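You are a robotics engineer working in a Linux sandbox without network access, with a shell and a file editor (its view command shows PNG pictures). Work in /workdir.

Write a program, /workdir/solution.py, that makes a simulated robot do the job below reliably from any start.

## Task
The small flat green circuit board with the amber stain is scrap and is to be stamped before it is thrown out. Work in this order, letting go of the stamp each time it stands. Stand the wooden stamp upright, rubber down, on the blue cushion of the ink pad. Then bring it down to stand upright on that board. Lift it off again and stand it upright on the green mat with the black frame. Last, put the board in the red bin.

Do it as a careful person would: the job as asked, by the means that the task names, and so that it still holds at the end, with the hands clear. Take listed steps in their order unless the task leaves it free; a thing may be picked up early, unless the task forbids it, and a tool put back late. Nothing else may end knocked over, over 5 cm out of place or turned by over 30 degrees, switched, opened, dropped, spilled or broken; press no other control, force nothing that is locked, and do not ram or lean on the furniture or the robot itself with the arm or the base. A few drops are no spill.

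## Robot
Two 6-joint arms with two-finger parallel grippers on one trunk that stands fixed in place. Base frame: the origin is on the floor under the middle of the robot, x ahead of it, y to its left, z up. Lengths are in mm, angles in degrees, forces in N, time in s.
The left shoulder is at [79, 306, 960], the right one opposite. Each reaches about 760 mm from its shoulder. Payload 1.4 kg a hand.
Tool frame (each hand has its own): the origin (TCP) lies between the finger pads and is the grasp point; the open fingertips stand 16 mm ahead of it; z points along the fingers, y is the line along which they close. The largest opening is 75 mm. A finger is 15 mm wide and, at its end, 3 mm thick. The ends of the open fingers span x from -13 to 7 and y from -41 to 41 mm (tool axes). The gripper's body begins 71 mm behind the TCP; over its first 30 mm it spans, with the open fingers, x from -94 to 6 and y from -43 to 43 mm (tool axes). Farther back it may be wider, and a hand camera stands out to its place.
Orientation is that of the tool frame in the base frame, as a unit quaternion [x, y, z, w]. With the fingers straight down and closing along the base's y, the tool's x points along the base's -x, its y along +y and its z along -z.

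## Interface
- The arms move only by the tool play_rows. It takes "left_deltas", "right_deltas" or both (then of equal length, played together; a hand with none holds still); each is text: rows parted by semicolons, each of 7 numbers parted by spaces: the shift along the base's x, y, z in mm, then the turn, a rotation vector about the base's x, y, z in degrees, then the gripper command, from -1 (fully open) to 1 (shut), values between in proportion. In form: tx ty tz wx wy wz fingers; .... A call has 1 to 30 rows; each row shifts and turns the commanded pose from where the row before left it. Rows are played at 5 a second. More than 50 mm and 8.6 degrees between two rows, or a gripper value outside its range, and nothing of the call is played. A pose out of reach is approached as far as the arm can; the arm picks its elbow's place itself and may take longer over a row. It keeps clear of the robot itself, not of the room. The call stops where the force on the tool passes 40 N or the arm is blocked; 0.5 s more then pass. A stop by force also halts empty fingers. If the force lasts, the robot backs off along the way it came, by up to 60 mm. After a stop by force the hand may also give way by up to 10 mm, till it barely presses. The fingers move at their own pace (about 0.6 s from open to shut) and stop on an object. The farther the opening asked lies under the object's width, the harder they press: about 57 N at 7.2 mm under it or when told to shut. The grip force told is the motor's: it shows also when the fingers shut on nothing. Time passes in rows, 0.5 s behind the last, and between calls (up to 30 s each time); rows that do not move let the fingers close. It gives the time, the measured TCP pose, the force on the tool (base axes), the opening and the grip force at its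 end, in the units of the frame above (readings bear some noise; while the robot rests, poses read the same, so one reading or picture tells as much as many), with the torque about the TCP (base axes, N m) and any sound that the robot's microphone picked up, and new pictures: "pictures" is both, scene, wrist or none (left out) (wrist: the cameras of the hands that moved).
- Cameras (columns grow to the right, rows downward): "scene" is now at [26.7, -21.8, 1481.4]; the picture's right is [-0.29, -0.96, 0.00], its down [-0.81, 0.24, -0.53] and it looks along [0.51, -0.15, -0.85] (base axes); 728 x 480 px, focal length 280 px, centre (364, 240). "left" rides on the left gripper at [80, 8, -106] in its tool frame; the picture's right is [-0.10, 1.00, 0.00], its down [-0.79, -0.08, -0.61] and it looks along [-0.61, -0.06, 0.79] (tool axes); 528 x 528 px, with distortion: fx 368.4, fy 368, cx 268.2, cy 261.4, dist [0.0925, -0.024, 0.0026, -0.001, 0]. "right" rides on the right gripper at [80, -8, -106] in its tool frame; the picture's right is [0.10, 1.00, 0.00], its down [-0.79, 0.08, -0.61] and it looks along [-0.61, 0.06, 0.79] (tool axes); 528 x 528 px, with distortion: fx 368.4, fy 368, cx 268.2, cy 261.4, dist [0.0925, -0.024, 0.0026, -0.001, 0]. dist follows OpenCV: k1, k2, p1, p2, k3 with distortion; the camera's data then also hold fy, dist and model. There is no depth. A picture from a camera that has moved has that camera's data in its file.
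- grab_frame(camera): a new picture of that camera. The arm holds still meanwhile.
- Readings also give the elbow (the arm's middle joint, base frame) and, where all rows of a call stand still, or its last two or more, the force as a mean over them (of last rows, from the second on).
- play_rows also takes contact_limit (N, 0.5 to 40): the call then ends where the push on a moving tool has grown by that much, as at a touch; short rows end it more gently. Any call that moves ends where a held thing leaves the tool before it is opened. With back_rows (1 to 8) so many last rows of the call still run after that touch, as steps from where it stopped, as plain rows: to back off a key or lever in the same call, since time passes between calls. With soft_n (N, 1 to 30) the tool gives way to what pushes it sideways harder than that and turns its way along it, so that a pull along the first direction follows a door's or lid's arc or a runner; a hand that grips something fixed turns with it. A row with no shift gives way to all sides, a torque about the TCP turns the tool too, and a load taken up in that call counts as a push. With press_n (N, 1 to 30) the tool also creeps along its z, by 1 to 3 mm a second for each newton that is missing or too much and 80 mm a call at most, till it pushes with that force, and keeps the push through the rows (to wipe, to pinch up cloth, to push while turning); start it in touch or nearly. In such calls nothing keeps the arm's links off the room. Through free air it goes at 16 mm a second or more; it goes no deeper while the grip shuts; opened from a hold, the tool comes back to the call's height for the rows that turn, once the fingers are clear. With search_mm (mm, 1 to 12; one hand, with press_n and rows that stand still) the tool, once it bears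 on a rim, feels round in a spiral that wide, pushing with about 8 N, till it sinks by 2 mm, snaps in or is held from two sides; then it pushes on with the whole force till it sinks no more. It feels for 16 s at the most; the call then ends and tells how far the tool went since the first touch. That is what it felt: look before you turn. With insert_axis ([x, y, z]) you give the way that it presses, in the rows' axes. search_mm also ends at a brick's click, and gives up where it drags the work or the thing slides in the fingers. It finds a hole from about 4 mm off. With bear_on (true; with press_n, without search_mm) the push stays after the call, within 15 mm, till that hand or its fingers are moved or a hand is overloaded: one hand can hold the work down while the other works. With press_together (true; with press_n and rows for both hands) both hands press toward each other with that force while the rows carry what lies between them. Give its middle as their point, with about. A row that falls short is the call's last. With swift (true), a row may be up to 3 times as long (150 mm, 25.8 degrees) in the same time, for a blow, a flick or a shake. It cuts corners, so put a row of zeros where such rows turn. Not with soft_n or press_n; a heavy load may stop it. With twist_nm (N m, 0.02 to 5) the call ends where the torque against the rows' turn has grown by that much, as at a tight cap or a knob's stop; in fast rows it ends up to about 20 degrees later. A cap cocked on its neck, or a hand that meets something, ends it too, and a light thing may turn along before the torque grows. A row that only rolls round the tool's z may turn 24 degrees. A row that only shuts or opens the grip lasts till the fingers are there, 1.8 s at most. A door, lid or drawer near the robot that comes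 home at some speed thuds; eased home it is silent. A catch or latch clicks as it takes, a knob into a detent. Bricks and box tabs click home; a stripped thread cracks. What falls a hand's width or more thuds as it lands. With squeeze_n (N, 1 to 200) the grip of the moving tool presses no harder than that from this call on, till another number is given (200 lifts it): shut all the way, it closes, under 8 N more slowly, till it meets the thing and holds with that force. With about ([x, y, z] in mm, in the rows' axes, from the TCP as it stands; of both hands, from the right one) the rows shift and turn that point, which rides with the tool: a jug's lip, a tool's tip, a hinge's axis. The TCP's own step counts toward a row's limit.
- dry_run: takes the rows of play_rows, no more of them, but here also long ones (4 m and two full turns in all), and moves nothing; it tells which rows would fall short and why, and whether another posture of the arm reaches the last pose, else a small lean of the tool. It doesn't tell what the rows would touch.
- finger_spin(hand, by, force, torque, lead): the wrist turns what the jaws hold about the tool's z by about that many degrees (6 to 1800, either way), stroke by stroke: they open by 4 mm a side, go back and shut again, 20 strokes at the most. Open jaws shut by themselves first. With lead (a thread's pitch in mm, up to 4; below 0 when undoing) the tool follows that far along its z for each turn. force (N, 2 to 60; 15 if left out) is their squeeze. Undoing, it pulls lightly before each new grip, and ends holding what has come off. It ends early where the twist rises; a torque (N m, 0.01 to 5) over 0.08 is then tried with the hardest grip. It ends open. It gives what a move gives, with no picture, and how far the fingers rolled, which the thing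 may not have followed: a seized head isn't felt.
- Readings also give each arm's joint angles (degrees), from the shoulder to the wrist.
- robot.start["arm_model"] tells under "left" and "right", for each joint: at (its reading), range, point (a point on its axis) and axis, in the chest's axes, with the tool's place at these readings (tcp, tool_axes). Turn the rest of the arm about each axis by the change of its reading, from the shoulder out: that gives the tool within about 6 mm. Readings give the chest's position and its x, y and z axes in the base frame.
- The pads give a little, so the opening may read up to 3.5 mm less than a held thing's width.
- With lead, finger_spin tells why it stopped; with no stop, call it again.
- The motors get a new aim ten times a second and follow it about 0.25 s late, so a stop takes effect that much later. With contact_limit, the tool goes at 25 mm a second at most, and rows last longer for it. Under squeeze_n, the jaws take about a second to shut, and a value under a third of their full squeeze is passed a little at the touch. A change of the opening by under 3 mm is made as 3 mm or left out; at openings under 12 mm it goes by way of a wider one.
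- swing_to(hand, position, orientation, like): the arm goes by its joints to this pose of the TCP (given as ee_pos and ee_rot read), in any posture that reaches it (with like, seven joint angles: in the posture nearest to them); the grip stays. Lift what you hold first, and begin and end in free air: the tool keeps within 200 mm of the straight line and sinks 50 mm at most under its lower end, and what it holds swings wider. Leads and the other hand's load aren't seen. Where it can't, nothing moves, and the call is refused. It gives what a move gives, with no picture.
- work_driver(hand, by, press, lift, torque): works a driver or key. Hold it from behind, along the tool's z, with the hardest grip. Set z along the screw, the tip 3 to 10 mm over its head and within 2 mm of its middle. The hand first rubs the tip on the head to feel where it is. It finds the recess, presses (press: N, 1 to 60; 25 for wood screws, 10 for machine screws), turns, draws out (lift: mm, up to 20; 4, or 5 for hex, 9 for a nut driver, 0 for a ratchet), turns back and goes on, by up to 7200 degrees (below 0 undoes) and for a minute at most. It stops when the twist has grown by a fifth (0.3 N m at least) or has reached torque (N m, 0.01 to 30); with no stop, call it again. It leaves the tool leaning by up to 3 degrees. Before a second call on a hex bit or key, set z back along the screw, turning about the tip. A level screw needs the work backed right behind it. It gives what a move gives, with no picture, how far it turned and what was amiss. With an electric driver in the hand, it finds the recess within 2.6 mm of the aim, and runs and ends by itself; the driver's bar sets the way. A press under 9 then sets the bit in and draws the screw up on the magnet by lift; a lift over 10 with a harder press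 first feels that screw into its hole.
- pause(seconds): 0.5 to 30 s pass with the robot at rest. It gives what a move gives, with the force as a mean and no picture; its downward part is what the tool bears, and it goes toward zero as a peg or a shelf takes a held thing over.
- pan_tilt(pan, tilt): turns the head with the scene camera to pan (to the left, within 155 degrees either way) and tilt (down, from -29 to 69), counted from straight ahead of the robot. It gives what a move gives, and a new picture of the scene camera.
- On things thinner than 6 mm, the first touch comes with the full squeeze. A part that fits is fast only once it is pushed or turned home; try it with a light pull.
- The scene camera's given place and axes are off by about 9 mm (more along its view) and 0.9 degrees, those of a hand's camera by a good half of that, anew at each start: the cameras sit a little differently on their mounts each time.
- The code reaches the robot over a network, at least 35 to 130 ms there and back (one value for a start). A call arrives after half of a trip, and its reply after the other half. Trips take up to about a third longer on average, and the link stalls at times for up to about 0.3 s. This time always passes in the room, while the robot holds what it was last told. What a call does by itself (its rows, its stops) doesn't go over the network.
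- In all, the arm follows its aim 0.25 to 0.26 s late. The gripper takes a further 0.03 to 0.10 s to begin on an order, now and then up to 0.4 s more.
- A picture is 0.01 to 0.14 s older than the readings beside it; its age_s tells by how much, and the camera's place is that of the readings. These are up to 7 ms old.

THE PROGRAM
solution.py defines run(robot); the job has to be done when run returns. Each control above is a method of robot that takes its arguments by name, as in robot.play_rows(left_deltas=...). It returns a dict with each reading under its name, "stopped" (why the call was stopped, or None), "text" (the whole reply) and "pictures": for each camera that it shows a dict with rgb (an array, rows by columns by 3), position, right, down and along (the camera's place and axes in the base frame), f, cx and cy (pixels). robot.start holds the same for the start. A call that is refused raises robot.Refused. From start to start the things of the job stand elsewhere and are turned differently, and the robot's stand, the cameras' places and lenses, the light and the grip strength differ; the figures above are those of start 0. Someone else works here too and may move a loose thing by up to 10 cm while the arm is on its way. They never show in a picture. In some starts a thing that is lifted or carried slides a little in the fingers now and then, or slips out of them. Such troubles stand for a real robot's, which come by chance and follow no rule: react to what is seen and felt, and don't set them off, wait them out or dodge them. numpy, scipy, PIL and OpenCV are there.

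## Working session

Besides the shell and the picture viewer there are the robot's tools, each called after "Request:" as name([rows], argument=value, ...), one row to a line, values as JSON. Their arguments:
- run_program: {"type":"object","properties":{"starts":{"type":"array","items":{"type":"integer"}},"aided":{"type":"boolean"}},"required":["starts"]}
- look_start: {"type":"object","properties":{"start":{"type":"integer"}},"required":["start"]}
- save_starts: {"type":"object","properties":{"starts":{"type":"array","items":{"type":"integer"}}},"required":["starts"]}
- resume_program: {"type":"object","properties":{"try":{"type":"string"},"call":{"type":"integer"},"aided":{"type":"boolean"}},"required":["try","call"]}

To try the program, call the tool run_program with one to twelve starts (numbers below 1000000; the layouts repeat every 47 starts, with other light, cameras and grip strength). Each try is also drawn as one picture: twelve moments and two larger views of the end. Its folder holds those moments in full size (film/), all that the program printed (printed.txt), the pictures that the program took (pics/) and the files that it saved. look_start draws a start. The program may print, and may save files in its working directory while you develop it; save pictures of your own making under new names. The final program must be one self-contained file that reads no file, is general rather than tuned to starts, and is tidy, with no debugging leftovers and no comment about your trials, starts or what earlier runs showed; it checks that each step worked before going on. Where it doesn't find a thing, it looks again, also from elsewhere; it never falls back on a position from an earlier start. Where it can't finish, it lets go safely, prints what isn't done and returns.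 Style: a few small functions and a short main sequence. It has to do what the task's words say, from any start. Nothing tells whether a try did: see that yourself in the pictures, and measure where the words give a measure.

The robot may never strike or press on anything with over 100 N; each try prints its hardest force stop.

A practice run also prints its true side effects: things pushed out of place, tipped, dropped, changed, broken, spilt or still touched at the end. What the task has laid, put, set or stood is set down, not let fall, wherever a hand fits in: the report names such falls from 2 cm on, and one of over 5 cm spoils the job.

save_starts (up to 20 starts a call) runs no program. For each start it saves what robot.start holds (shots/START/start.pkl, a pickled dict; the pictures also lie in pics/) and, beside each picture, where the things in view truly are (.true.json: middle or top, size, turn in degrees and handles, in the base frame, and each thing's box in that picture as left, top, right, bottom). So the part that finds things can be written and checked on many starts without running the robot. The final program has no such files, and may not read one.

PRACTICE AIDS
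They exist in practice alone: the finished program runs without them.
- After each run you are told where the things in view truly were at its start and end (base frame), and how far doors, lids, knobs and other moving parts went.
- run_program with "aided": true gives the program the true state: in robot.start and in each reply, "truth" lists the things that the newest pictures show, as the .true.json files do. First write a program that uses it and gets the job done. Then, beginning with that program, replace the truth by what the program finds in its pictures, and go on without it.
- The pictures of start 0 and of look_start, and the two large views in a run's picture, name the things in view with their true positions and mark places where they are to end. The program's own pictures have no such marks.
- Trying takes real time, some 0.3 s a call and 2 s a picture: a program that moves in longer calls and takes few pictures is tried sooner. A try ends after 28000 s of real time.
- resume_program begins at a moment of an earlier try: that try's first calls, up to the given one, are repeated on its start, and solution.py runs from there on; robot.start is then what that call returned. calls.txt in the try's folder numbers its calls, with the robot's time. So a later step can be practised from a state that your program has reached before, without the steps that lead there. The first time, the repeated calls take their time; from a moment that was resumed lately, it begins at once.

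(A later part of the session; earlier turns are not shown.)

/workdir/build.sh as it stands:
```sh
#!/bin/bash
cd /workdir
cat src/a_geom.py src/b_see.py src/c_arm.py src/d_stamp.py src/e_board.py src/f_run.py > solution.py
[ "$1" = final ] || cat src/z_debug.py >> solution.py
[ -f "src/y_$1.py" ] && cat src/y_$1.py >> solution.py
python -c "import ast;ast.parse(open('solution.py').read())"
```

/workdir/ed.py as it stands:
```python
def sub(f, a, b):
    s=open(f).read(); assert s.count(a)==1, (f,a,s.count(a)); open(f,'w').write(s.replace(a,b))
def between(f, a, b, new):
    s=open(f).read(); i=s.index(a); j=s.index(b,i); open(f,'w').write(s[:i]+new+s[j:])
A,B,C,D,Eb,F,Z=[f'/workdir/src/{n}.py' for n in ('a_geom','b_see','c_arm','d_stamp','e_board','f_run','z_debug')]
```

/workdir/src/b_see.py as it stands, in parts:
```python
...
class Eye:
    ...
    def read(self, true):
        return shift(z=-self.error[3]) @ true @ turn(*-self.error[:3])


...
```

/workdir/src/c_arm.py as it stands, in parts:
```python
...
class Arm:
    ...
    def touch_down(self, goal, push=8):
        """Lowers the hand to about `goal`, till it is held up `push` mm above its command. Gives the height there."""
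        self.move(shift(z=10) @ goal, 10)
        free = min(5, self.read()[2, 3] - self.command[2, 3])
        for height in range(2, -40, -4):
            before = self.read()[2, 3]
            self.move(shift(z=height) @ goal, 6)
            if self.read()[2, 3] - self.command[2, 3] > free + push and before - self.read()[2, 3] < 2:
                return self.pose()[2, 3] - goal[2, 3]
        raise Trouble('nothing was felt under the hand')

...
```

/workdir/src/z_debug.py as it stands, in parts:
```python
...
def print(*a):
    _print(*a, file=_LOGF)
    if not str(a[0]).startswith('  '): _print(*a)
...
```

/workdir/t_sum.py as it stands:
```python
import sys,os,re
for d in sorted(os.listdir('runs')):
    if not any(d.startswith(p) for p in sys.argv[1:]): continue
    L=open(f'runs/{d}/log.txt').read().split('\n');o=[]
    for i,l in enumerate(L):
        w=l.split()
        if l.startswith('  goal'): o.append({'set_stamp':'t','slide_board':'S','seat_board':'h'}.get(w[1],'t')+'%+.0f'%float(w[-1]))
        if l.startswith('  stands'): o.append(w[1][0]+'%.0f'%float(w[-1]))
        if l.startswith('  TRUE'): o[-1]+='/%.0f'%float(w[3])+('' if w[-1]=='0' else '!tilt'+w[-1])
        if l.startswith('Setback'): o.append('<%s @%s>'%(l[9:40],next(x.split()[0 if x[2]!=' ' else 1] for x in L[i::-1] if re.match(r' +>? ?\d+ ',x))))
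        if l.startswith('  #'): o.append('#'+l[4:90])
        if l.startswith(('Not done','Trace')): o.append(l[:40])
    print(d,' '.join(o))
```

```bash
cd /workdir; python3 t_sum.py 039; for s in 121 125 126 127 128 129; do echo == $s; grep -E "Setback|find board hand|find stamp head" runs/039_start$s/log.txt | grep -B1 -A2 Setback | cut -c1-100; done
```

```text
039_start121 <TEST set_stamp. @42> t+2 c14/15 t+2 b29/30 t-10 m20/14 t+2 t+2 <TEST scoop. @220> t+1 <TEST seat_board. @279> t-0 t+8 m20/14
039_start125 <TEST set_stamp. @44> t-0 c15/13 t+1 b33/34 t+2 m20/16 t+3 t+2 t+2 <TEST scoop. @231> t+2 <TEST seat_board. @288> t-4 t+11 m20/16
039_start126 <TEST set_stamp. @43> t-1 c13/13 t-3 b33/34 t-0 m18/15 t+2 <TEST scoop. @207> t+2 <TEST seat_board. @266> t+1 t-2 t+7 m18/15
039_start127 <TEST set_stamp. @44> t-1 c15/16 t-0 b32/31 t-9 m34/33 t+2 t+2 t+2 <TEST scoop. @255> t+2 <TEST seat_board. @315> t+3 t-7 t+10 m34/33
039_start128 <TEST set_stamp. @39> t+0 c12/12 t-0 b32/34 t-5 m12/12 t+3 <TEST scoop. @202> t+3 <TEST seat_board. @260> t+2 t-11 t+12 m12/12
039_start129 <TEST set_stamp. @49> t+3 c7/7 t+0 b30/29 <nothing was felt under the hand @162> t+1 m3/5 t+2 <TEST scoop. @245> <TEST seat_board. @287> t+2 t-3 t+10 m3/5
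== 121
  18 find stamp head ov 0.39 [367.  198.3 883.2] yaw 53 lean 0.3 err [ 6.2 -5.6] -1 true z 885.0 til
Setback: TEST set_stamp.
  52 find stamp head ov 0.37 [366.2 201.  882.9] yaw 53 lean 0.3 err [ 7.1 -5.2] -2 true z 885.0 til
  86 find stamp head ov 0.75 [534.  113.8 885.6] yaw 168 lean 1.5 err [11.6 -4. ] 1 true z 899.0 til
--
  206 find board hand ov 0.98 [ 382.5 -202.2  885. ] yaw 41 lean 0.0 err [16.5  6.8] 3 true z 885.0 
Setback: TEST scoop.
  232 find stamp head ov 0.79 [ 697.4 -105.5  881.8] yaw -4 lean 1.6 err [-0.5 -4.9] -2 true z 888.0
  238 find board hand ov 0.99 [ 373.  -204.8  884.8] yaw 37 lean 0.1 err [2.  0.2] 0 true z 885.0 ti
--
  259 find board hand ov 0.99 [ 368.8 -199.8  885. ] yaw 39 lean 0.0 err [13.8  5.2] 3 true z 885.0 
Setback: TEST seat_board.
  292 find stamp head ov 0.79 [ 697.4 -105.5  881.7] yaw -4 lean 1.6 err [-0.6 -4.9] -2 true z 888.0
  298 find board hand ov 0.99 [ 363.4 -207.6  884.8] yaw 35 lean 0.1 err [2.4 0.4] 1 true z 885.0 ti
== 125
  19 find stamp head ov 0.35 [424.8 219.8 882.1] yaw 20 lean 1.6 err [15.5 -4.1] -0 true z 885.0 til
Setback: TEST set_stamp.
  53 find stamp head ov 0.38 [423.9 216.8 882.4] yaw 19 lean 1.6 err [15.3 -4.2] 0 true z 885.0 tilt
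  84 find stamp head ov 0.75 [537.3  -9.1 883.3] yaw 138 lean 1.0 err [19.5  0.3] -0 true z 899.0 ti
--
  220 find board hand ov 0.99 [ 365.4 -180.   885. ] yaw 38 lean 0.0 err [-8.6  4. ] -1 true z 885.0
Setback: TEST scoop.
  244 find stamp head ov 0.72 [ 709.7 -200.3  881.6] yaw 70 lean 2.5 err [5.2 2.5] -4 true z 888.0 t
  250 find board hand ov 0.99 [ 384.4 -176.9  884.8] yaw 36 lean 0.1 err [2.4 4.1] -5 true z 885.0 t
--
  270 find board hand ov 0.99 [ 356.  -206.2  885. ] yaw 41 lean 0.0 err [-7.   3.8] -0 true z 885.0
Setback: TEST seat_board.
  300 find stamp head ov 0.73 [ 710.  -200.4  881.5] yaw 69 lean 2.4 err [5.5 2.4] -5 true z 888.0 t
  306 find board hand ov 0.99 [ 369.6 -205.8  884.8] yaw 39 lean 0.1 err [1.6 4.2] -4 true z 885.0 t
== 126
  19 find stamp head ov 0.20 [504.3 304.9 883.8] yaw 2 lean 1.5 err [ -0.5 -13.8] 1 true z 885.0 til
Setback: TEST set_stamp.
  53 find stamp head ov 0.06 [504.3 299.7 883.8] yaw 1 lean 1.5 err [ -0.6 -13.8] -0 true z 885.0 ti
  89 find stamp head ov 0.21 [421.7 215.6 883.8] yaw 14 lean 0.9 err [ 9.7 -7. ] 1 true z 899.0 tilt
--
  195 find board hand ov 0.99 [373.2 -70.4 885. ] yaw 16 lean 0.0 err [ 4.2 -2.4] -0 true z 885.0 ti
Setback: TEST scoop.
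  220 find stamp head ov 0.09 [703.3  -1.7 882.4] yaw 11 lean 1.2 err [ 7.5 -5.7] 1 true z 888.0 til
  226 find board hand ov 0.99 [386.3 -75.1 884.9] yaw 16 lean 0.1 err [ 3.3 -1.1] -2 true z 885.0 ti
--
  246 find board hand ov 0.99 [372.1 -76.5 885. ] yaw 18 lean 0.0 err [ 5.1 -1.5] 0 true z 885.0 til
Setback: TEST seat_board.
  279 find stamp head ov 0.19 [703.1  -1.7 882.6] yaw 11 lean 1.2 err [ 7.3 -5.7] 1 true z 888.0 til
  285 find board hand ov 0.99 [389.2 -84.3 884.9] yaw 19 lean 0.1 err [ 2.2 -1.3] -2 true z 885.0 ti
== 127
  19 find stamp head ov 0.32 [346.5 223.9 884.7] yaw 164 lean 0.8 err [ -2.1 -14.7] 1 true z 885.0 t
Setback: TEST set_stamp.
  54 find stamp head ov 0.33 [347.7 224.2 884.6] yaw 164 lean 0.6 err [ -2.1 -14.5] 2 true z 885.0 t
  89 find stamp head ov 0.82 [531.7 181.2 885.8] yaw 75 lean 0.8 err [ 7.1 -6.5] 1 true z 899.0 tilt
--
  242 find board hand ov 0.99 [372.  -60.3 885. ] yaw 63 lean 0.0 err [16.  -4.3] 2 true z 885.0 til
Setback: TEST scoop.
  267 find stamp head ov 0.76 [ 701.6 -109.4  883. ] yaw 87 lean 1.5 err [ 8.8 -5.7] 1 true z 888.0 
  273 find board hand ov 0.99 [367.4 -60.6 884.9] yaw 62 lean 0.1 err [ 4.4 -5.6] -0 true z 885.0 ti
--
  293 find board hand ov 0.98 [378.2  97.3 885. ] yaw 52 lean 0.0 err [19.2 -2.7] -0 true z 885.0 ti
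Setback: TEST seat_board.
  327 find stamp head ov 0.76 [ 701.7 -109.4  883. ] yaw 87 lean 1.5 err [ 8.9 -5.7] 1 true z 888.0 
  333 find board hand ov 0.98 [372.6  96.2 884.8] yaw 53 lean 0.1 err [ 7.6 -7.8] 2 true z 885.0 til
== 128
  19 find stamp head ov 0.17 [521.7 192.5 883.1] yaw 34 lean 0.3 err [8.7 7.4] -0 true z 885.0 tilt 
Setback: TEST set_stamp.
  49 find stamp head ov 0.14 [523.4 190.7 882.8] yaw 33 lean 0.3 err [9.3 7.7] -1 true z 885.0 tilt 
  85 find stamp head ov 0.14 [557.6 -38.9 886. ] yaw 160 lean 0.4 err [18.8  3.2] -0 true z 899.0 ti
--
  188 find board hand ov 0.99 [ 406.2 -147.2  885. ] yaw -1 lean 0.0 err [2.2 8.8] 0 true z 885.0 ti
Setback: TEST scoop.
  214 find stamp head ov 0.14 [ 755.4 -247.2  885.8] yaw 161 lean 0.6 err [8.4 1.2] -1 true z 888.0 
  220 find board hand ov 0.99 [ 426.5 -154.9  885.1] yaw -6 lean 0.0 err [3.5 2.1] -0 true z 885.0 t
--
  240 find board hand ov 0.96 [ 404.5 -153.6  885. ] yaw -6 lean 0.0 err [1.5 7.4] 0 true z 885.0 ti
Setback: TEST seat_board.
  273 find stamp head ov 0.14 [ 756.3 -247.5  885.2] yaw 161 lean 0.4 err [9.4 0.8] -1 true z 888.0 
  279 find board hand ov 0.99 [ 424.6 -155.3  885.1] yaw 167 lean 0.0 err [2.6 1.7] -1 true z 885.0 
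== 129
  27 find board hand ov 0.99 [ 473.8 -220.1  884.1] yaw 15 lean 0.3 err [1.8 1.9] 1 true z 885.0 til
Setback: TEST set_stamp.
  59 find stamp head ov 0.93 [440.2  45.3 885.6] yaw 150 lean 0.6 err [ -6.8 -21.1] 1 true z 885.0 t
  95 find stamp head ov 0.79 [511.2 -63.5 887.5] yaw 83 lean 0.5 err [  3.5 -20.8] 1 true z 899.0 ti
--
  129 find stamp head ov 0.86 [ 490.5 -238.7  883.5] yaw 15 lean 1.1 err [ -2.2 -21.7] 1 true z 890.
Setback: nothing was felt under the hand.
  172 find stamp head ov 0.84 [ 494.5 -243.6  883.4] yaw 15 lean 1.0 err [ -1.2 -22.3] 1 true z 890.
  208 find stamp head ov 0.77 [ 709.2 -303.9  883.6] yaw 87 lean 1.0 err [ -1.3 -22.3] -0 true z 888
--
  234 find board hand ov 0.98 [ 414.3 -216.5  885. ] yaw 24 lean 0.0 err [7.3 7.5] 2 true z 885.0 ti
Setback: TEST scoop.
  257 find stamp head ov 0.74 [ 708.7 -303.9  883.8] yaw 88 lean 0.7 err [ -1.6 -22.2] 1 true z 888.
  263 find board hand ov 0.99 [ 417.2 -220.9  884.9] yaw 24 lean 0.1 err [3.2 2.1] 1 true z 885.0 ti
  266 find board hand ov 0.99 [ 421.2 -216.8  884.9] yaw 25 lean 0.1 err [7.2 6.2] 2 true z 885.0 ti
Setback: TEST seat_board.
  299 find stamp head ov 0.76 [ 708.3 -303.6  884.1] yaw 88 lean 0.8 err [ -2.2 -21.9] 1 true z 888.
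  305 find board hand ov 0.99 [ 423.7 -221.5  884.9] yaw 25 lean 0.1 err [3.7 2.5] 1 true z 885.0 ti
```

```bash
cd /workdir; grep -v "grip let_go" runs/039_start129/log.txt | awk '/^  129 find stamp/,/^  208 track/' | cut -c1-190; head -32 runs/039_start129/log.txt | grep -E "find|track" | cut -c1-170
```

```text
  129 find stamp head ov 0.86 [ 490.5 -238.7  883.5] yaw 15 lean 1.1 err [ -2.2 -21.7] 1 true z 890.0 tilt 0 
  129 track stamp head ov 0.86 [ 485.6 -236.7  888.8] yaw 14 lean 0.2 err [ -6.5 -19.7] 0 true z 890.0 tilt 0 
  plan mat right tilt 65 -2
   > 131 follow travel take_stamp [ 413.7 -236.3  996.2] lag [ 0.3 -0.3  2.6  0.2  0.1 -0.2] F [ 0.8 -0.3  1.8] w 74.8
  132 track stamp hand ov 0.85 [ 505.9 -212.   883.3] yaw 14 lean 3.3 err [11.8  4.4] 0 true z 890.0 tilt 0 
   > 133 follow move take_stamp [ 463.2 -213.8  968.1] lag [-3.5 -1.2 -3.  -0.4  0.8  0.2] F [-3.3 -2.5 -0.6] w 74.8
  134 track stamp hand ov 0.80 [ 502.4 -213.1  880.1] yaw 15 lean 3.5 err [8.3 3. ] 1 true z 890.0 tilt 0 
   > 135 follow move settle [ 494.7 -214.3  949.1] lag [-4.8  0.3 -2.1 -0.2  0.6 -0.3] F [-4.4  0.3  0.4] w 74.8
   > 136 follow move settle [ 499.6 -214.7  951. ] lag [-4.2  0.2 -2.  -0.3  0.5 -0.3] F [-3.1 -0.6 -0.8] w 74.8
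  137 track stamp hand ov 0.80 [ 500.4 -216.   877.7] yaw 14 lean 3.5 err [ 6.3 -0.1] -0 true z 890.0 tilt 0 
   > 138 follow move settle [ 501.5 -215.6  952.9] lag [-0.4  2.6  2.3 -0.2 -0.  -0.3] F [0.1 1.  1.7] w 74.8
   > 139 follow move settle [ 498.5 -218.2  947.2] lag [ 0.1  2.   0.3 -0.1  0.  -0.1] F [1.3 1.1 0.7] w 74.8
  140 track stamp hand ov 0.81 [ 500.4 -216.2  877.5] yaw 15 lean 4.0 err [ 5.8 -0.2] 1 true z 890.0 tilt 0 
   > 141 grip take_stamp stand_stamp [ 498.4 -218.1  947.2] lag [ 0.   2.1  0.3 -0.1  0.  -0.1] F [0.7 1.4 0.4] w 28.9
   > 142 follow move take_stamp [ 494.  -219.7  960.4] lag [ -3.6   0.4 -10.3  -0.6   1.5  -0.2] F [ 0.4  0.4 -4.2] w 28.9
  143 track stamp hand ov 0.82 [ 495.6 -218.5  890.6] yaw 14 lean 2.9 err [ 7.8 -0.1] 0 true z 901.0 tilt 1 
   > 145 follow travel set_stamp [ 720.4 -282.3 1009.1] lag [-3.1  2.   5.6  0.4 -0.2 -0.3] F [0.6 0.2 1.6] w 28.9
   > 146 follow move settle [ 728.2 -281.9  979.5] lag [-4.9  1.6 -1.3  0.3  0.9 -0.4] F [-5.6 -0.3 -0.9] w 28.9
   > 147 follow move settle [ 733.6 -282.7  982.7] lag [-2.5  1.9  0.3 -0.   0.4 -0.3] F [2.2 0.7 0.9] w 28.9
   > 148 follow move settle [ 732.2 -283.3  979.8] lag [-1.7  1.5 -4.3 -0.1  0.9 -0.2] F [-4.4  0.1 -1. ] w 28.9
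   > 149 follow move settle [ 731.7 -282.7  982.7] lag [-1.7  1.7 -6.2 -0.3  1.1 -0.1] F [-5.1  0.  -2.9] w 28.9
  150 track stamp hand ov 0.82 [ 729.3 -282.2  913.2] yaw 20 lean 1.6 err [7.2 1.3] 0 true z 922.0 tilt 5 
   > 151 follow move touch_down [ 737.7 -282.6  984.3] lag [-2.2  1.3  0.3  0.4  0.7  0.3] F [-12.6  -0.8  -2.5] w 28.9
   > 152 follow move touch_down [ 739.  -282.9  982.6] lag [-3.5  0.9  5.4  0.3  0.5  0.2] F [-4.   0.5  0.7] w 28.9
   > 153 follow move touch_down [ 741.  -282.3  978.5] lag [-2.7  1.5  4.7  0.3  0.5  0.2] F [-5.8 -0.5 -0.9] w 28.9
   > 154 follow move touch_down [ 741.4 -282.   974. ] lag [-3.6  1.7  3.7  0.3  0.6  0.2] F [-4.5 -1.  -0.6] w 28.9
   > 155 follow move touch_down [ 743.7 -282.1  971.6] lag [-2.5  1.6  4.7  0.4  0.5  0.4] F [-3.3  0.5  0. ] w 28.9
   > 156 follow move touch_down [ 744.4 -281.9  964.9] lag [-3.   1.8  1.5  0.3  0.9  0.2] F [-6.6  0.  -1. ] w 28.9
   > 157 follow move touch_down [ 746.  -282.3  965.4] lag [-2.6  1.3  5.6  0.3  0.5  0.2] F [-0.8  0.2  0. ] w 28.9
   > 158 follow move touch_down [ 746.2 -282.4  956.7] lag [-3.5  1.2  0.4  0.4  1.2  0.3] F [-7.6  0.8 -0.8] w 28.9
   > 159 follow move touch_down [ 748.1 -282.1  957.7] lag [-2.8  1.4  5.   0.3  0.5  0.2] F [-3.7  0.2  0.4] w 28.9
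   > 160 follow move touch_down [ 749.3 -282.6  951.9] lag [-2.7  0.9  2.8  0.3  0.6  0.2] F [-3.6  0.4  0.2] w 28.9
   > 161 follow move touch_down [ 750.7 -282.2  950.4] lag [-2.4  1.3  4.9  0.3  0.5  0.2] F [-3.1 -0.4  0.4] w 28.9
   > 162 follow move touch_down [ 752.5 -282.3  947.9] lag [-1.6  1.1  6.1  0.3  0.2  0.2] F [-5.5 -0.5  0.3] w 28.9
Setback: nothing was felt under the hand.
   * [([472.0, -222.0, 887.0], 14.0, 0), ([744.0, -285.0, 928.0], 20.0, 3)]
   > 165 follow travel let_go [ 497.8 -221.4  970. ] lag [-0.6 -1.2 -6.9 -0.4  1.5  0.2] F [ 4.9 -0.4  0.2] w 28.9
   * [([472.0, -222.0, 887.0], 14.0, 0), ([491.0, -223.0, 951.0], 15.0, 0)]
   > 166 follow let_go let_go [ 498.  -221.1  949.4] lag [-0.4 -0.9  2.5 -0.1  0.4  0.3] F [ 0.9 -1.3  1.5] w 28.9
   * [([472.0, -222.0, 887.0], 14.0, 0), ([492.0, -222.0, 931.0], 15.0, 1)]
   * [([472.0, -222.0, 887.0], 14.0, 0), ([495.0, -221.0, 929.0], 14.0, 0)]
   > 168 follow let_go let_go [ 431.9 -214.8  986.6] lag [ 3.7  1.1  1.5 -0.1 -0.2  0.3] F [ 3.  -0.6  1.1] w 74.8
   * [([472.0, -222.0, 887.0], 14.0, 0), ([495.0, -221.0, 929.0], 14.0, 0)]
   > 169 follow let_go let_go [ 428.2 -216.1 1019.2] lag [-0.  -0.2 -5.9 -0.4  0.6  0.2] F [ 0.5 -1.8 -2.6] w 74.8
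   * [([472.0, -222.0, 887.0], 14.0, 0), ([495.0, -221.0, 929.0], 14.0, 0)]
   > 171 follow travel park [ 191.2 -529.1 1091. ] lag [ 1.2  0.9 -0.8 -0.1 -0.3 -0. ] F [-1.6  2.3 -4.1] w 74.8
  172 find stamp head ov 0.84 [ 494.5 -243.6  883.4] yaw 15 lean 1.0 err [ -1.2 -22.3] 1 true z 890.0 tilt 0 
  172 track stamp head ov 0.83 [ 489.6 -241.3  888.8] yaw 15 lean 0.1 err [ -5.5 -20.3] 1 true z 890.0 tilt 0 
  plan mat right tilt 65 -2
   > 174 follow travel take_stamp [ 436.1 -192.9  993. ] lag [-2.4 -2.5 -0.7  0.3  0.6 -0.1] F [-1.6 -2.5  0.2] w 74.8
  175 track stamp hand ov 0.90 [ 509.2 -223.6  887.7] yaw 16 lean 5.2 err [10.9 -1.2] 2 true z 890.0 tilt 0 
   > 176 follow move take_stamp [ 475.3 -196.8  977.5] lag [-3.3 -0.6  2.1 -0.4  0.  -0.1] F [-4.1 -2.3 -0.7] w 74.8
  177 track stamp hand ov 0.90 [ 506.8 -226.4  884.2] yaw 17 lean 5.5 err [ 8.4 -3.8] 3 true z 890.0 tilt 0 
   > 178 follow move settle [ 501.7 -223.2  962.6] lag [-0.   1.   7.5  0.  -0.9 -0.2] F [-0.4  1.2  2.8] w 74.8
   > 179 follow move settle [ 501.4 -223.9  955.1] lag [-0.4  1.2  6.7  0.1 -1.  -0. ] F [-0.4  1.3  2.4] w 74.8
  180 track stamp hand ov 0.85 [ 504.1 -227.3  880.1] yaw 18 lean 5.9 err [ 5.6 -4.3] 4 true z 890.0 tilt 0 
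   > 181 follow move settle [ 498.4 -224.1  948.1] lag [-0.5  1.3  3.9  0.1 -0.6  0.1] F [-4.1 -4.1 -0.4] w 74.8
   > 182 follow move settle [ 497.  -226.   948.3] lag [-2.2 -0.2  1.5 -0.1 -0.   0.1] F [-4.9 -3.8 -0.8] w 74.8
   > 183 follow move settle [ 498.5 -224.8  949.6] lag [-2.4 -0.3  0.4  0.   0.2  0.1] F [-3.9 -1.1 -0.8] w 74.8
  184 track stamp hand ov 0.83 [ 503.7 -226.7  880.1] yaw 18 lean 5.7 err [ 5.3 -3.9] 4 true z 890.0 tilt 0 
   > 185 grip take_stamp stand_stamp [ 499.3 -224.5  950.3] lag [-1.6  0.   1.1 -0.  -0.1  0. ] F [-1.1  0.   0.1] w 28.9
   > 186 follow move take_stamp [ 498.1 -225.3  963.1] lag [ -2.5  -1.1 -10.2  -0.6   1.3  -0. ] F [ 0.4  0.7 -2.4] w 28.9
  187 track stamp hand ov 0.86 [ 501.5 -228.5  893.2] yaw 19 lean 5.3 err [ 4.8 -3. ] 4 true z 901.0 tilt 2 
   > 189 follow travel set_stamp [ 703.9 -260.  1007.8] lag [-1.9  1.   0.8 -0.1  0.2 -0.3] F [-5.6  1.2 -2.5] w 28.9
   > 190 follow move settle [ 713.1 -257.1  988.5] lag [-3.1 -1.6  4.3 -0.2  0.2 -0. ] F [-5.8  0.  -0.9] w 28.9
   > 191 follow move settle [ 717.2 -256.2  978.6] lag [-1.9 -2.1 -0.7 -0.1  0.4 -0.2] F [4.2 0.2 0.8] w 28.9
   > 192 follow move settle [ 716.9 -256.7  976.7] lag [-1.1 -3.2 -7.2 -0.1  0.8 -0.2] F [-3.6  0.7 -0.9] w 28.9
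   > 193 follow move settle [ 715.2 -255.7  980.9] lag [ -1.1  -3.3 -10.4  -0.1   1.4  -0.2] F [-10.9  -0.3  -3.2] w 28.9
  194 track stamp hand ov 0.88 [ 713.9 -255.8  910.8] yaw 89 lean 1.4 err [7.8 7.4] 3 true z 921.0 tilt 5 
   > 195 follow move touch_down [ 720.2 -255.3  985.3] lag [-1.9 -2.9 -3.3 -0.2  1.1 -0.6] F [6.1 0.  1. ] w 28.9
   > 196 follow move touch_down [ 722.4 -255.4  981.8] lag [-2.5 -3.  -0.  -0.4  0.7 -0.6] F [ 2.7 -0.7  1.2] w 28.9
   > 197 follow move touch_down [ 724.  -255.2  981.4] lag [-2.3 -2.8  3.  -0.3  0.2 -0.6] F [ 1.4 -0.1  1.3] w 28.9
   > 198 follow move touch_down [ 724.9 -255.   976.8] lag [-2.7 -2.7  1.9 -0.3  0.6 -0.6] F [-6.7 -0.3 -1.8] w 28.9
   > 199 follow move touch_down [ 725.3 -254.9  972.4] lag [-3.6 -2.6  0.9 -0.4  1.  -0.5] F [-7.2  0.3 -0.8] w 28.9
   > 200 follow move touch_down [ 727.9 -254.8  970.3] lag [-2.3 -2.5  2.4 -0.3  0.5 -0.6] F [ 1.4 -0.6  0.9] w 28.9
   > 201 follow move touch_down [ 729.  -254.9  968.4] lag [-2.5 -2.6  4.  -0.3  0.5 -0.6] F [-4.7 -1.1  0.6] w 28.9
   > 202 follow move touch_down [ 730.6 -255.1  967.4] lag [-2.2 -2.8  6.6 -0.3  0.1 -0.5] F [-7.5  0.5  0.9] w 28.9
  goal touch_down2 [ 724.1 -255.9  954.3] touched at 1.3519062465890102
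   > 203 follow relax set_stamp [ 730.2 -256.   966. ] lag [-0.3 -0.9 -1.4 -0.   0.3 -0.1] F [2.  0.2 0.3] w 28.9
   > 204 grip set_stamp stand_stamp [ 731.1 -256.   964.8] lag [ 0.6 -0.9 -2.6 -0.1  0.1 -0.2] F [5.3 0.8 1.2] w 75.1
   > 205 follow move set_stamp [ 668.6 -284.5  994.8] lag [ 0.7  1.1 -9.1  0.1  0.8 -0.3] F [7.6 0.4 1.8] w 75.1
   > 207 follow travel park [ 191. -529. 1091.] lag [ 1.   1.  -0.8 -0.2 -0.4  0.1] F [ 0.3  2.3 -2.8] w 75.1
  208 find stamp head ov 0.77 [ 709.2 -303.9  883.6] yaw 87 lean 1.0 err [ -1.3 -22.3] -0 true z 888.0 tilt 0 
  208 track stamp head ov 0.75 [ 703.7 -302.2  887.9] yaw 87 lean 0.1 err [ -6.4 -20.2] -0 true z 888.0 tilt 0 
  5 find stamp head ov 0.17 [445.5  72.1 884.9] yaw 150 lean 0.5 err [0.6 4.8] 0 true z 885.0 tilt 0 
  5 track stamp head ov 0.93 [445.6  71.9 885. ] yaw 150 lean 0.1 err [0.6 4.8] 0 true z 885.0 tilt 0 
  14 find cushion hand ov 0.92 [494.1 -47.3 885. ] yaw 81 lean 0.0 err [ -5.9 -12.3] -1 true z 0 tilt None [ 2.4  2.9 -1.4 -5.5]
  14 find cushion hand ov 0.95 [494.6 -55.2 885.2] yaw 84 lean 0.1 err [ -5.4 -20.2] 2 true z 0 tilt None [ 1.9  2.6 -1.2 -6.6]
  14 find cushion hand ov 0.87 [488.1 -59.5 884.5] yaw 94 lean 0.2 err [-11.9 -24.5] 12 true z 0 tilt None [ 1.3  2.2 -2.3 -6.9]
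  17 find stamp head ov 0.17 [445.5  72.1 884.8] yaw 150 lean 0.5 err [0.6 4.8] 0 true z 885.0 tilt 0 
  17 track stamp head ov 0.92 [445.5  71.9 885. ] yaw 150 lean 0.1 err [0.5 4.9] 0 true z 885.0 tilt 0 
  18 find stamp head ov 0.93 [438.7  46.7 884.7] yaw 150 lean 0.5 err [ -6.2 -20.7] 0 true z 885.0 tilt 0 
  18 track stamp head ov 0.92 [438.7  46.4 885. ] yaw 150 lean 0.1 err [ -6.3 -20.6] 0 true z 885.0 tilt 0 
  27 find board hand ov 0.99 [ 475.8 -218.5  884.9] yaw 15 lean 0.1 err [3.8 3.5] 1 true z 885.0 tilt 0 [-1.7 -0.4  0.5  2.5]
  27 find board hand ov 0.99 [ 477.7 -221.7  885.5] yaw 16 lean 0.2 err [5.7 0.3] 2 true z 885.0 tilt 0 [-1.6 -0.   0.3  2.1]
  27 find board hand ov 0.99 [ 473.8 -220.1  884.1] yaw 15 lean 0.3 err [1.8 1.9] 1 true z 885.0 tilt 0 [-1.4 -0.4  0.5  2.3]
  30 track stamp hand ov 0.84 [446.2  75.6 883.8] yaw 152 lean 0.9 err [1.6 9. ] 2 true z 885.0 tilt 0 
  32 track stamp hand ov 0.84 [446.6  74.4 885.7] yaw 151 lean 0.5 err [1.9 7.4] 1 true z 885.0 tilt 0 
  35 track stamp hand ov 0.84 [446.6  74.1 886.5] yaw 151 lean 0.2 err [1.7 7.1] 1 true z 885.0 tilt 0 
```

```bash
cd /workdir; cat > t_rel.py <<'E'
import re,glob,sys,numpy as np
np.set_printoptions(precision=1,suppress=True,linewidth=200)
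out=[];free_lags=[]
for d in sorted(sum((glob.glob(f'runs/{p}*') for p in sys.argv[1:]),[])):
    try:L=open(d+'/log.txt').read().split('\n')
    except Exception: continue
    for i,l in enumerate(L):
        if not l.startswith('  goal'): continue
        j=i-1
        while 'touch_down' in L[j] or L[j].startswith('   *'): j-=1
        if 'track stamp hand' not in L[j] or 'true z' not in L[j]: continue
        tz=float(re.search(r'true z (\S+)',L[j])[1])
        g=lambda s:[np.array(x.split(),float) for x in re.findall(r'\[(.*?)\]',s)]
        z0=g(L[j-1])[0][2]
        S=[g(s) for s in L[j+1:i] if 'touch_down' in s]
        nx=next(s for s in L[i:] if 'find stamp head' in s)
        if 'true z' not in nx: continue
        fz=float(re.search(r'true z (\S+)',nx)[1])
        h=np.array([tz+s[0][2]-z0-fz for s in S]);lag=np.array([s[1][2] for s in S])
        out.append((h[-1],d[5:],S[-1][0][0],h,lag,re.search(r'tilt (\S+)',L[j])[1]))
out.sort(key=lambda o:-o[0])
print(len(out),np.percentile([o[0] for o in out],(0,10,50,90,100)))
for o in out[:10]: print(*o)
print('free lags',np.percentile(np.concatenate([o[4][o[3]>5] for o in out]),(0,10,50,90,99,100)))
print('last lags',np.percentile([o[4][-1] for o in out],(0,10,50,90,100)))
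E
python3 t_rel.py 032 033 034 035 036 038 039
```

```text
166 [-2.8 -1.4 -0.6  0.5 19.5]
19.500000000000114 039_start129 730.6 [37.4 33.9 33.5 28.9 24.5 22.4 20.5 19.5] [-3.3 -0.   3.   1.9  0.9  2.4  4.   6.6] 5
10.200000000000045 034_start96 786.8 [22.2 19.8 17.6 14.5  8.9 10.2] [-4.5  0.4  1.8  2.4  0.5  5.5] 1
1.7999999999999545 038_start119 700.3 [1.4 1.8] [-6.5  1.9] 1
1.2000000000000455 032_start42 696.8 [1.  1.2] [-11.8  -3.6] 2
1.2000000000000455 036_start116 693.9 [4.5 0.4 1.2] [-8.2 -4.3  0.5] 2
1.0 033_start52 701.6 [11.   7.3  3.1  1.9  1. ] [-3.1  1.2  1.   3.8  6.9] 1
0.900000000000091 033_start77 699.7 [12.7  2.7  0.1  0.3  0.6  0.9] [ 2.8  0.8  2.2  6.4 10.7 15. ] 3
0.900000000000091 038_start122 570.0 [1.1 1.1 0.9] [-2.6  5.4  9.2] 1
0.8999999999999773 036_start117 702.3 [13.2  7.2  3.5  0.5 -0.1  0.9] [-1.5  0.5  0.8  1.8  5.2 10.2] 1
0.8000000000000682 038_start121 493.4 [12.6  4.8  1.5  0.4  0.8] [ 3.9  4.1  4.8  7.7 12.1] 0
free lags [-18.5  -7.3   2.2   5.7   7.3   8.2]
last lags [-7.3  1.3 10.1 14.4 16.6]
```

```bash
cd /workdir; cat > t_rel2.py <<'E'
import re,glob,sys,numpy as np
np.set_printoptions(precision=1,suppress=True,linewidth=200)
R={}
for d in sorted(sum((glob.glob(f'runs/{p}*') for p in sys.argv[1:]),[])):
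    try:L=open(d+'/log.txt').read().split('\n')
    except Exception: continue
    k=0
    for i,l in enumerate(L):
        if not l.startswith('  goal'): continue
        j=i-1
        while 'move touch_down' in L[j] or L[j].startswith('   *'): j-=1
        g=lambda s:[np.array(x.split(),float) for x in re.findall(r'\[(.*?)\]',s)]
        S=[g(s) for s in L[j+1:i] if 'move touch_down' in s]
        w=l.split()[1]
        if w=='seat_board': w+=str(k%2);k+=1
        R.setdefault(w,[]).append((S[0][1][2],S[-1][1][2],S[-1][2][2]))
        if w=='seat_board1': print(d[5:],np.array([s[0][2] for s in S]),np.array([s[1][2] for s in S]),re.findall(r'\[([\d.]+), ([\d.]+)\]\)',L[i-1])[:1])
for w,r in R.items(): print(w,len(r),'\n',np.percentile(r,(0,10,50,90,100),axis=0).T)
E
python3 t_rel2.py 035 036 038
```

```text
036_start109 [951.4 949.6] [3.6 9.8] [('891.0', '961.0')]
036_start110 [964.3 961.4 960.6] [ 2.8  7.9 11.1] [('886.0', '962.0')]
036_start111 [953.  951.4] [ 3.7 10.1] [('889.0', '961.0')]
036_start112 [943.7 943.3] [ 5.7 13.3] [('889.0', '961.0')]
036_start113 [950.7 948.  946.5] [ 2.9  8.2 10.7] [('894.0', '957.0')]
036_start114 [952.3 950.8] [ 3.7 10.2] [('890.0', '960.0')]
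036_start115 [954.9 950.5 948.9] [-0.3  3.3  5.7] [('887.0', '962.0')]
036_start116 [952.6 951. ] [ 3.8 10.2] [('891.0', '960.0')]
036_start117 [954.5 952.2 951.4] [-6.3 -0.6  2.6] [('889.0', '961.0')]
036_start118 [953.5 949.8 948.3] [ 5.1  9.4 11.9] [('892.0', '963.0')]
036_start119 [953.1 951.1 949.8] [ 1.4  7.4 10.1] [('891.0', '956.0')]
036_start120 [948.9 945.9 945.1] [ 3.4  8.4 11.6] [('898.0', '961.0')]
038_start118 [950.1 947.  945.9] [0.4 5.3 8.2] [('890.0', '961.0')]
038_start119 [971.9 969.2 967.4] [-4.   1.3  3.5] [('891.0', '958.0')]
038_start120 [956.3 954.7] [ 4.  10.4] [('892.0', '962.0')]
038_start121 [948.3 946.3 944.8] [ 5.5 11.5 14. ] [('888.0', '961.0')]
038_start122 [945.8 943.7 942.3] [ 7.9 13.8 16.4] [('891.0', '958.0')]
038_start123 [956.2 953.9 953.2] [-0.8  4.9  8.2] [('887.0', '961.0')]
038_start124 [954.  952.  950.7] [1.2 7.2 9.9] [('890.0', '961.0')]
[543.2 1 
 [[ 4.7  4.7  4.7  4.7  4.7]
 [16.2 16.2 16.2 16.2 16.2]
 [ 5.1  5.1  5.1  5.1  5.1]]
[429.5 1 
 [[-7.3 -7.3 -7.3 -7.3 -7.3]
 [ 2.5  2.5  2.5  2.5  2.5]
 [ 2.9  2.9  2.9  2.9  2.9]]
[ 7 
 [[-11.5 -11.1   2.3   4.1   4.5]
 [ -1.1  -1.   12.6  14.4  14.9]
 [  1.2   1.7   2.4   7.3   7.5]]
[411.4 1 
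 [[-3.4 -3.4 -3.4 -3.4 -3.4]
 [ 6.5  6.5  6.5  6.5  6.5]
 [ 4.9  4.9  4.9  4.9  4.9]]
[436.6 1 
 [[ 3.1  3.1  3.1  3.1  3.1]
 [14.4 14.4 14.4 14.4 14.4]
 [ 7.8  7.8  7.8  7.8  7.8]]
[694.9 1 
 [[ 3.   3.   3.   3.   3. ]
 [11.4 11.4 11.4 11.4 11.4]
 [ 2.4  2.4  2.4  2.4  2.4]]
[436.2 1 
 [[ 2.5  2.5  2.5  2.5  2.5]
 [11.7 11.7 11.7 11.7 11.7]
 [ 8.4  8.4  8.4  8.4  8.4]]
[511. 1 
 [[ 1.4  1.4  1.4  1.4  1.4]
 [12.2 12.2 12.2 12.2 12.2]
 [ 5.3  5.3  5.3  5.3  5.3]]
[484.9 1 
 [[-5.5 -5.5 -5.5 -5.5 -5.5]
 [ 4.5  4.5  4.5  4.5  4.5]
 [ 2.8  2.8  2.8  2.8  2.8]]
[691.3 1 
 [[-8.2 -8.2 -8.2 -8.2 -8.2]
 [ 3.1  3.1  3.1  3.1  3.1]
 [ 0.6  0.6  0.6  0.6  0.6]]
[430.7 1 
 [[-5.5 -5.5 -5.5 -5.5 -5.5]
 [ 3.5  3.5  3.5  3.5  3.5]
 [ 5.6  5.6  5.6  5.6  5.6]]
[390.6 1 
 [[-7.3 -7.3 -7.3 -7.3 -7.3]
 [ 3.2  3.2  3.2  3.2  3.2]
 [ 4.3  4.3  4.3  4.3  4.3]]
[690.2 1 
 [[-12.8 -12.8 -12.8 -12.8 -12.8]
 [ -2.9  -2.9  -2.9  -2.9  -2.9]
 [  1.6   1.6   1.6   1.6   1.6]]
[430.2 1 
 [[-4.7 -4.7 -4.7 -4.7 -4.7]
 [ 6.4  6.4  6.4  6.4  6.4]
 [ 5.3  5.3  5.3  5.3  5.3]]
[501.1 1 
 [[ 4.1  4.1  4.1  4.1  4.1]
 [14.4 14.4 14.4 14.4 14.4]
 [ 5.6  5.6  5.6  5.6  5.6]]
[697. 1 
 [[ 3.2  3.2  3.2  3.2  3.2]
 [11.8 11.8 11.8 11.8 11.8]
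 [ 2.4  2.4  2.4  2.4  2.4]]
[371.8 1 
 [[ 3.   3.   3.   3.   3. ]
 [13.1 13.1 13.1 13.1 13.1]
 [ 7.6  7.6  7.6  7.6  7.6]]
[401.3 1 
 [[ 3.4  3.4  3.4  3.4  3.4]
 [13.3 13.3 13.3 13.3 13.3]
 [ 7.   7.   7.   7.   7. ]]
set_stamp 57 
 [[-16.7  -8.7  -1.2   4.3   7.3]
 [ -5.9   0.3   9.3  14.1  15.9]
 [  0.2   1.6   4.1   7.5   9.2]]
slide_board 38 
 [[-6.4 -4.   3.4  6.   8.7]
 [ 5.4  8.  13.6 16.9 17.7]
 [ 3.4  4.7  7.2  9.9 12.7]]
seat_board0 19 
 [[-9.4 -3.4  0.3  1.9  2.7]
 [-4.   2.4  6.5 10.8 11.3]
 [ 0.6  1.8  2.6  3.9  4.1]]
seat_board1 19 
 [[-6.3 -1.4  3.4  5.5  7.9]
 [ 2.6  5.3 10.2 13.4 16.4]
 [ 1.2  2.4  3.7  4.7  5.7]]
```

```bash
cd /workdir; python3 - <<'E'
from ed import *
sub(C,"""        free = min(5, self.read()[2, 3] - self.command[2, 3])
        for height in range(2, -40, -4):
""","""        free = np.clip(self.read()[2, 3] - self.command[2, 3], 2, 5)  # friction alone holds it up that much
        for height in range(2, -64, -4):
""")
E
./build.sh; cat > t_sumrel.sh <<'E'
python3 t_sum.py $1; python3 t_rel.py $1 | head -4
E
```

```text
(no output)
```

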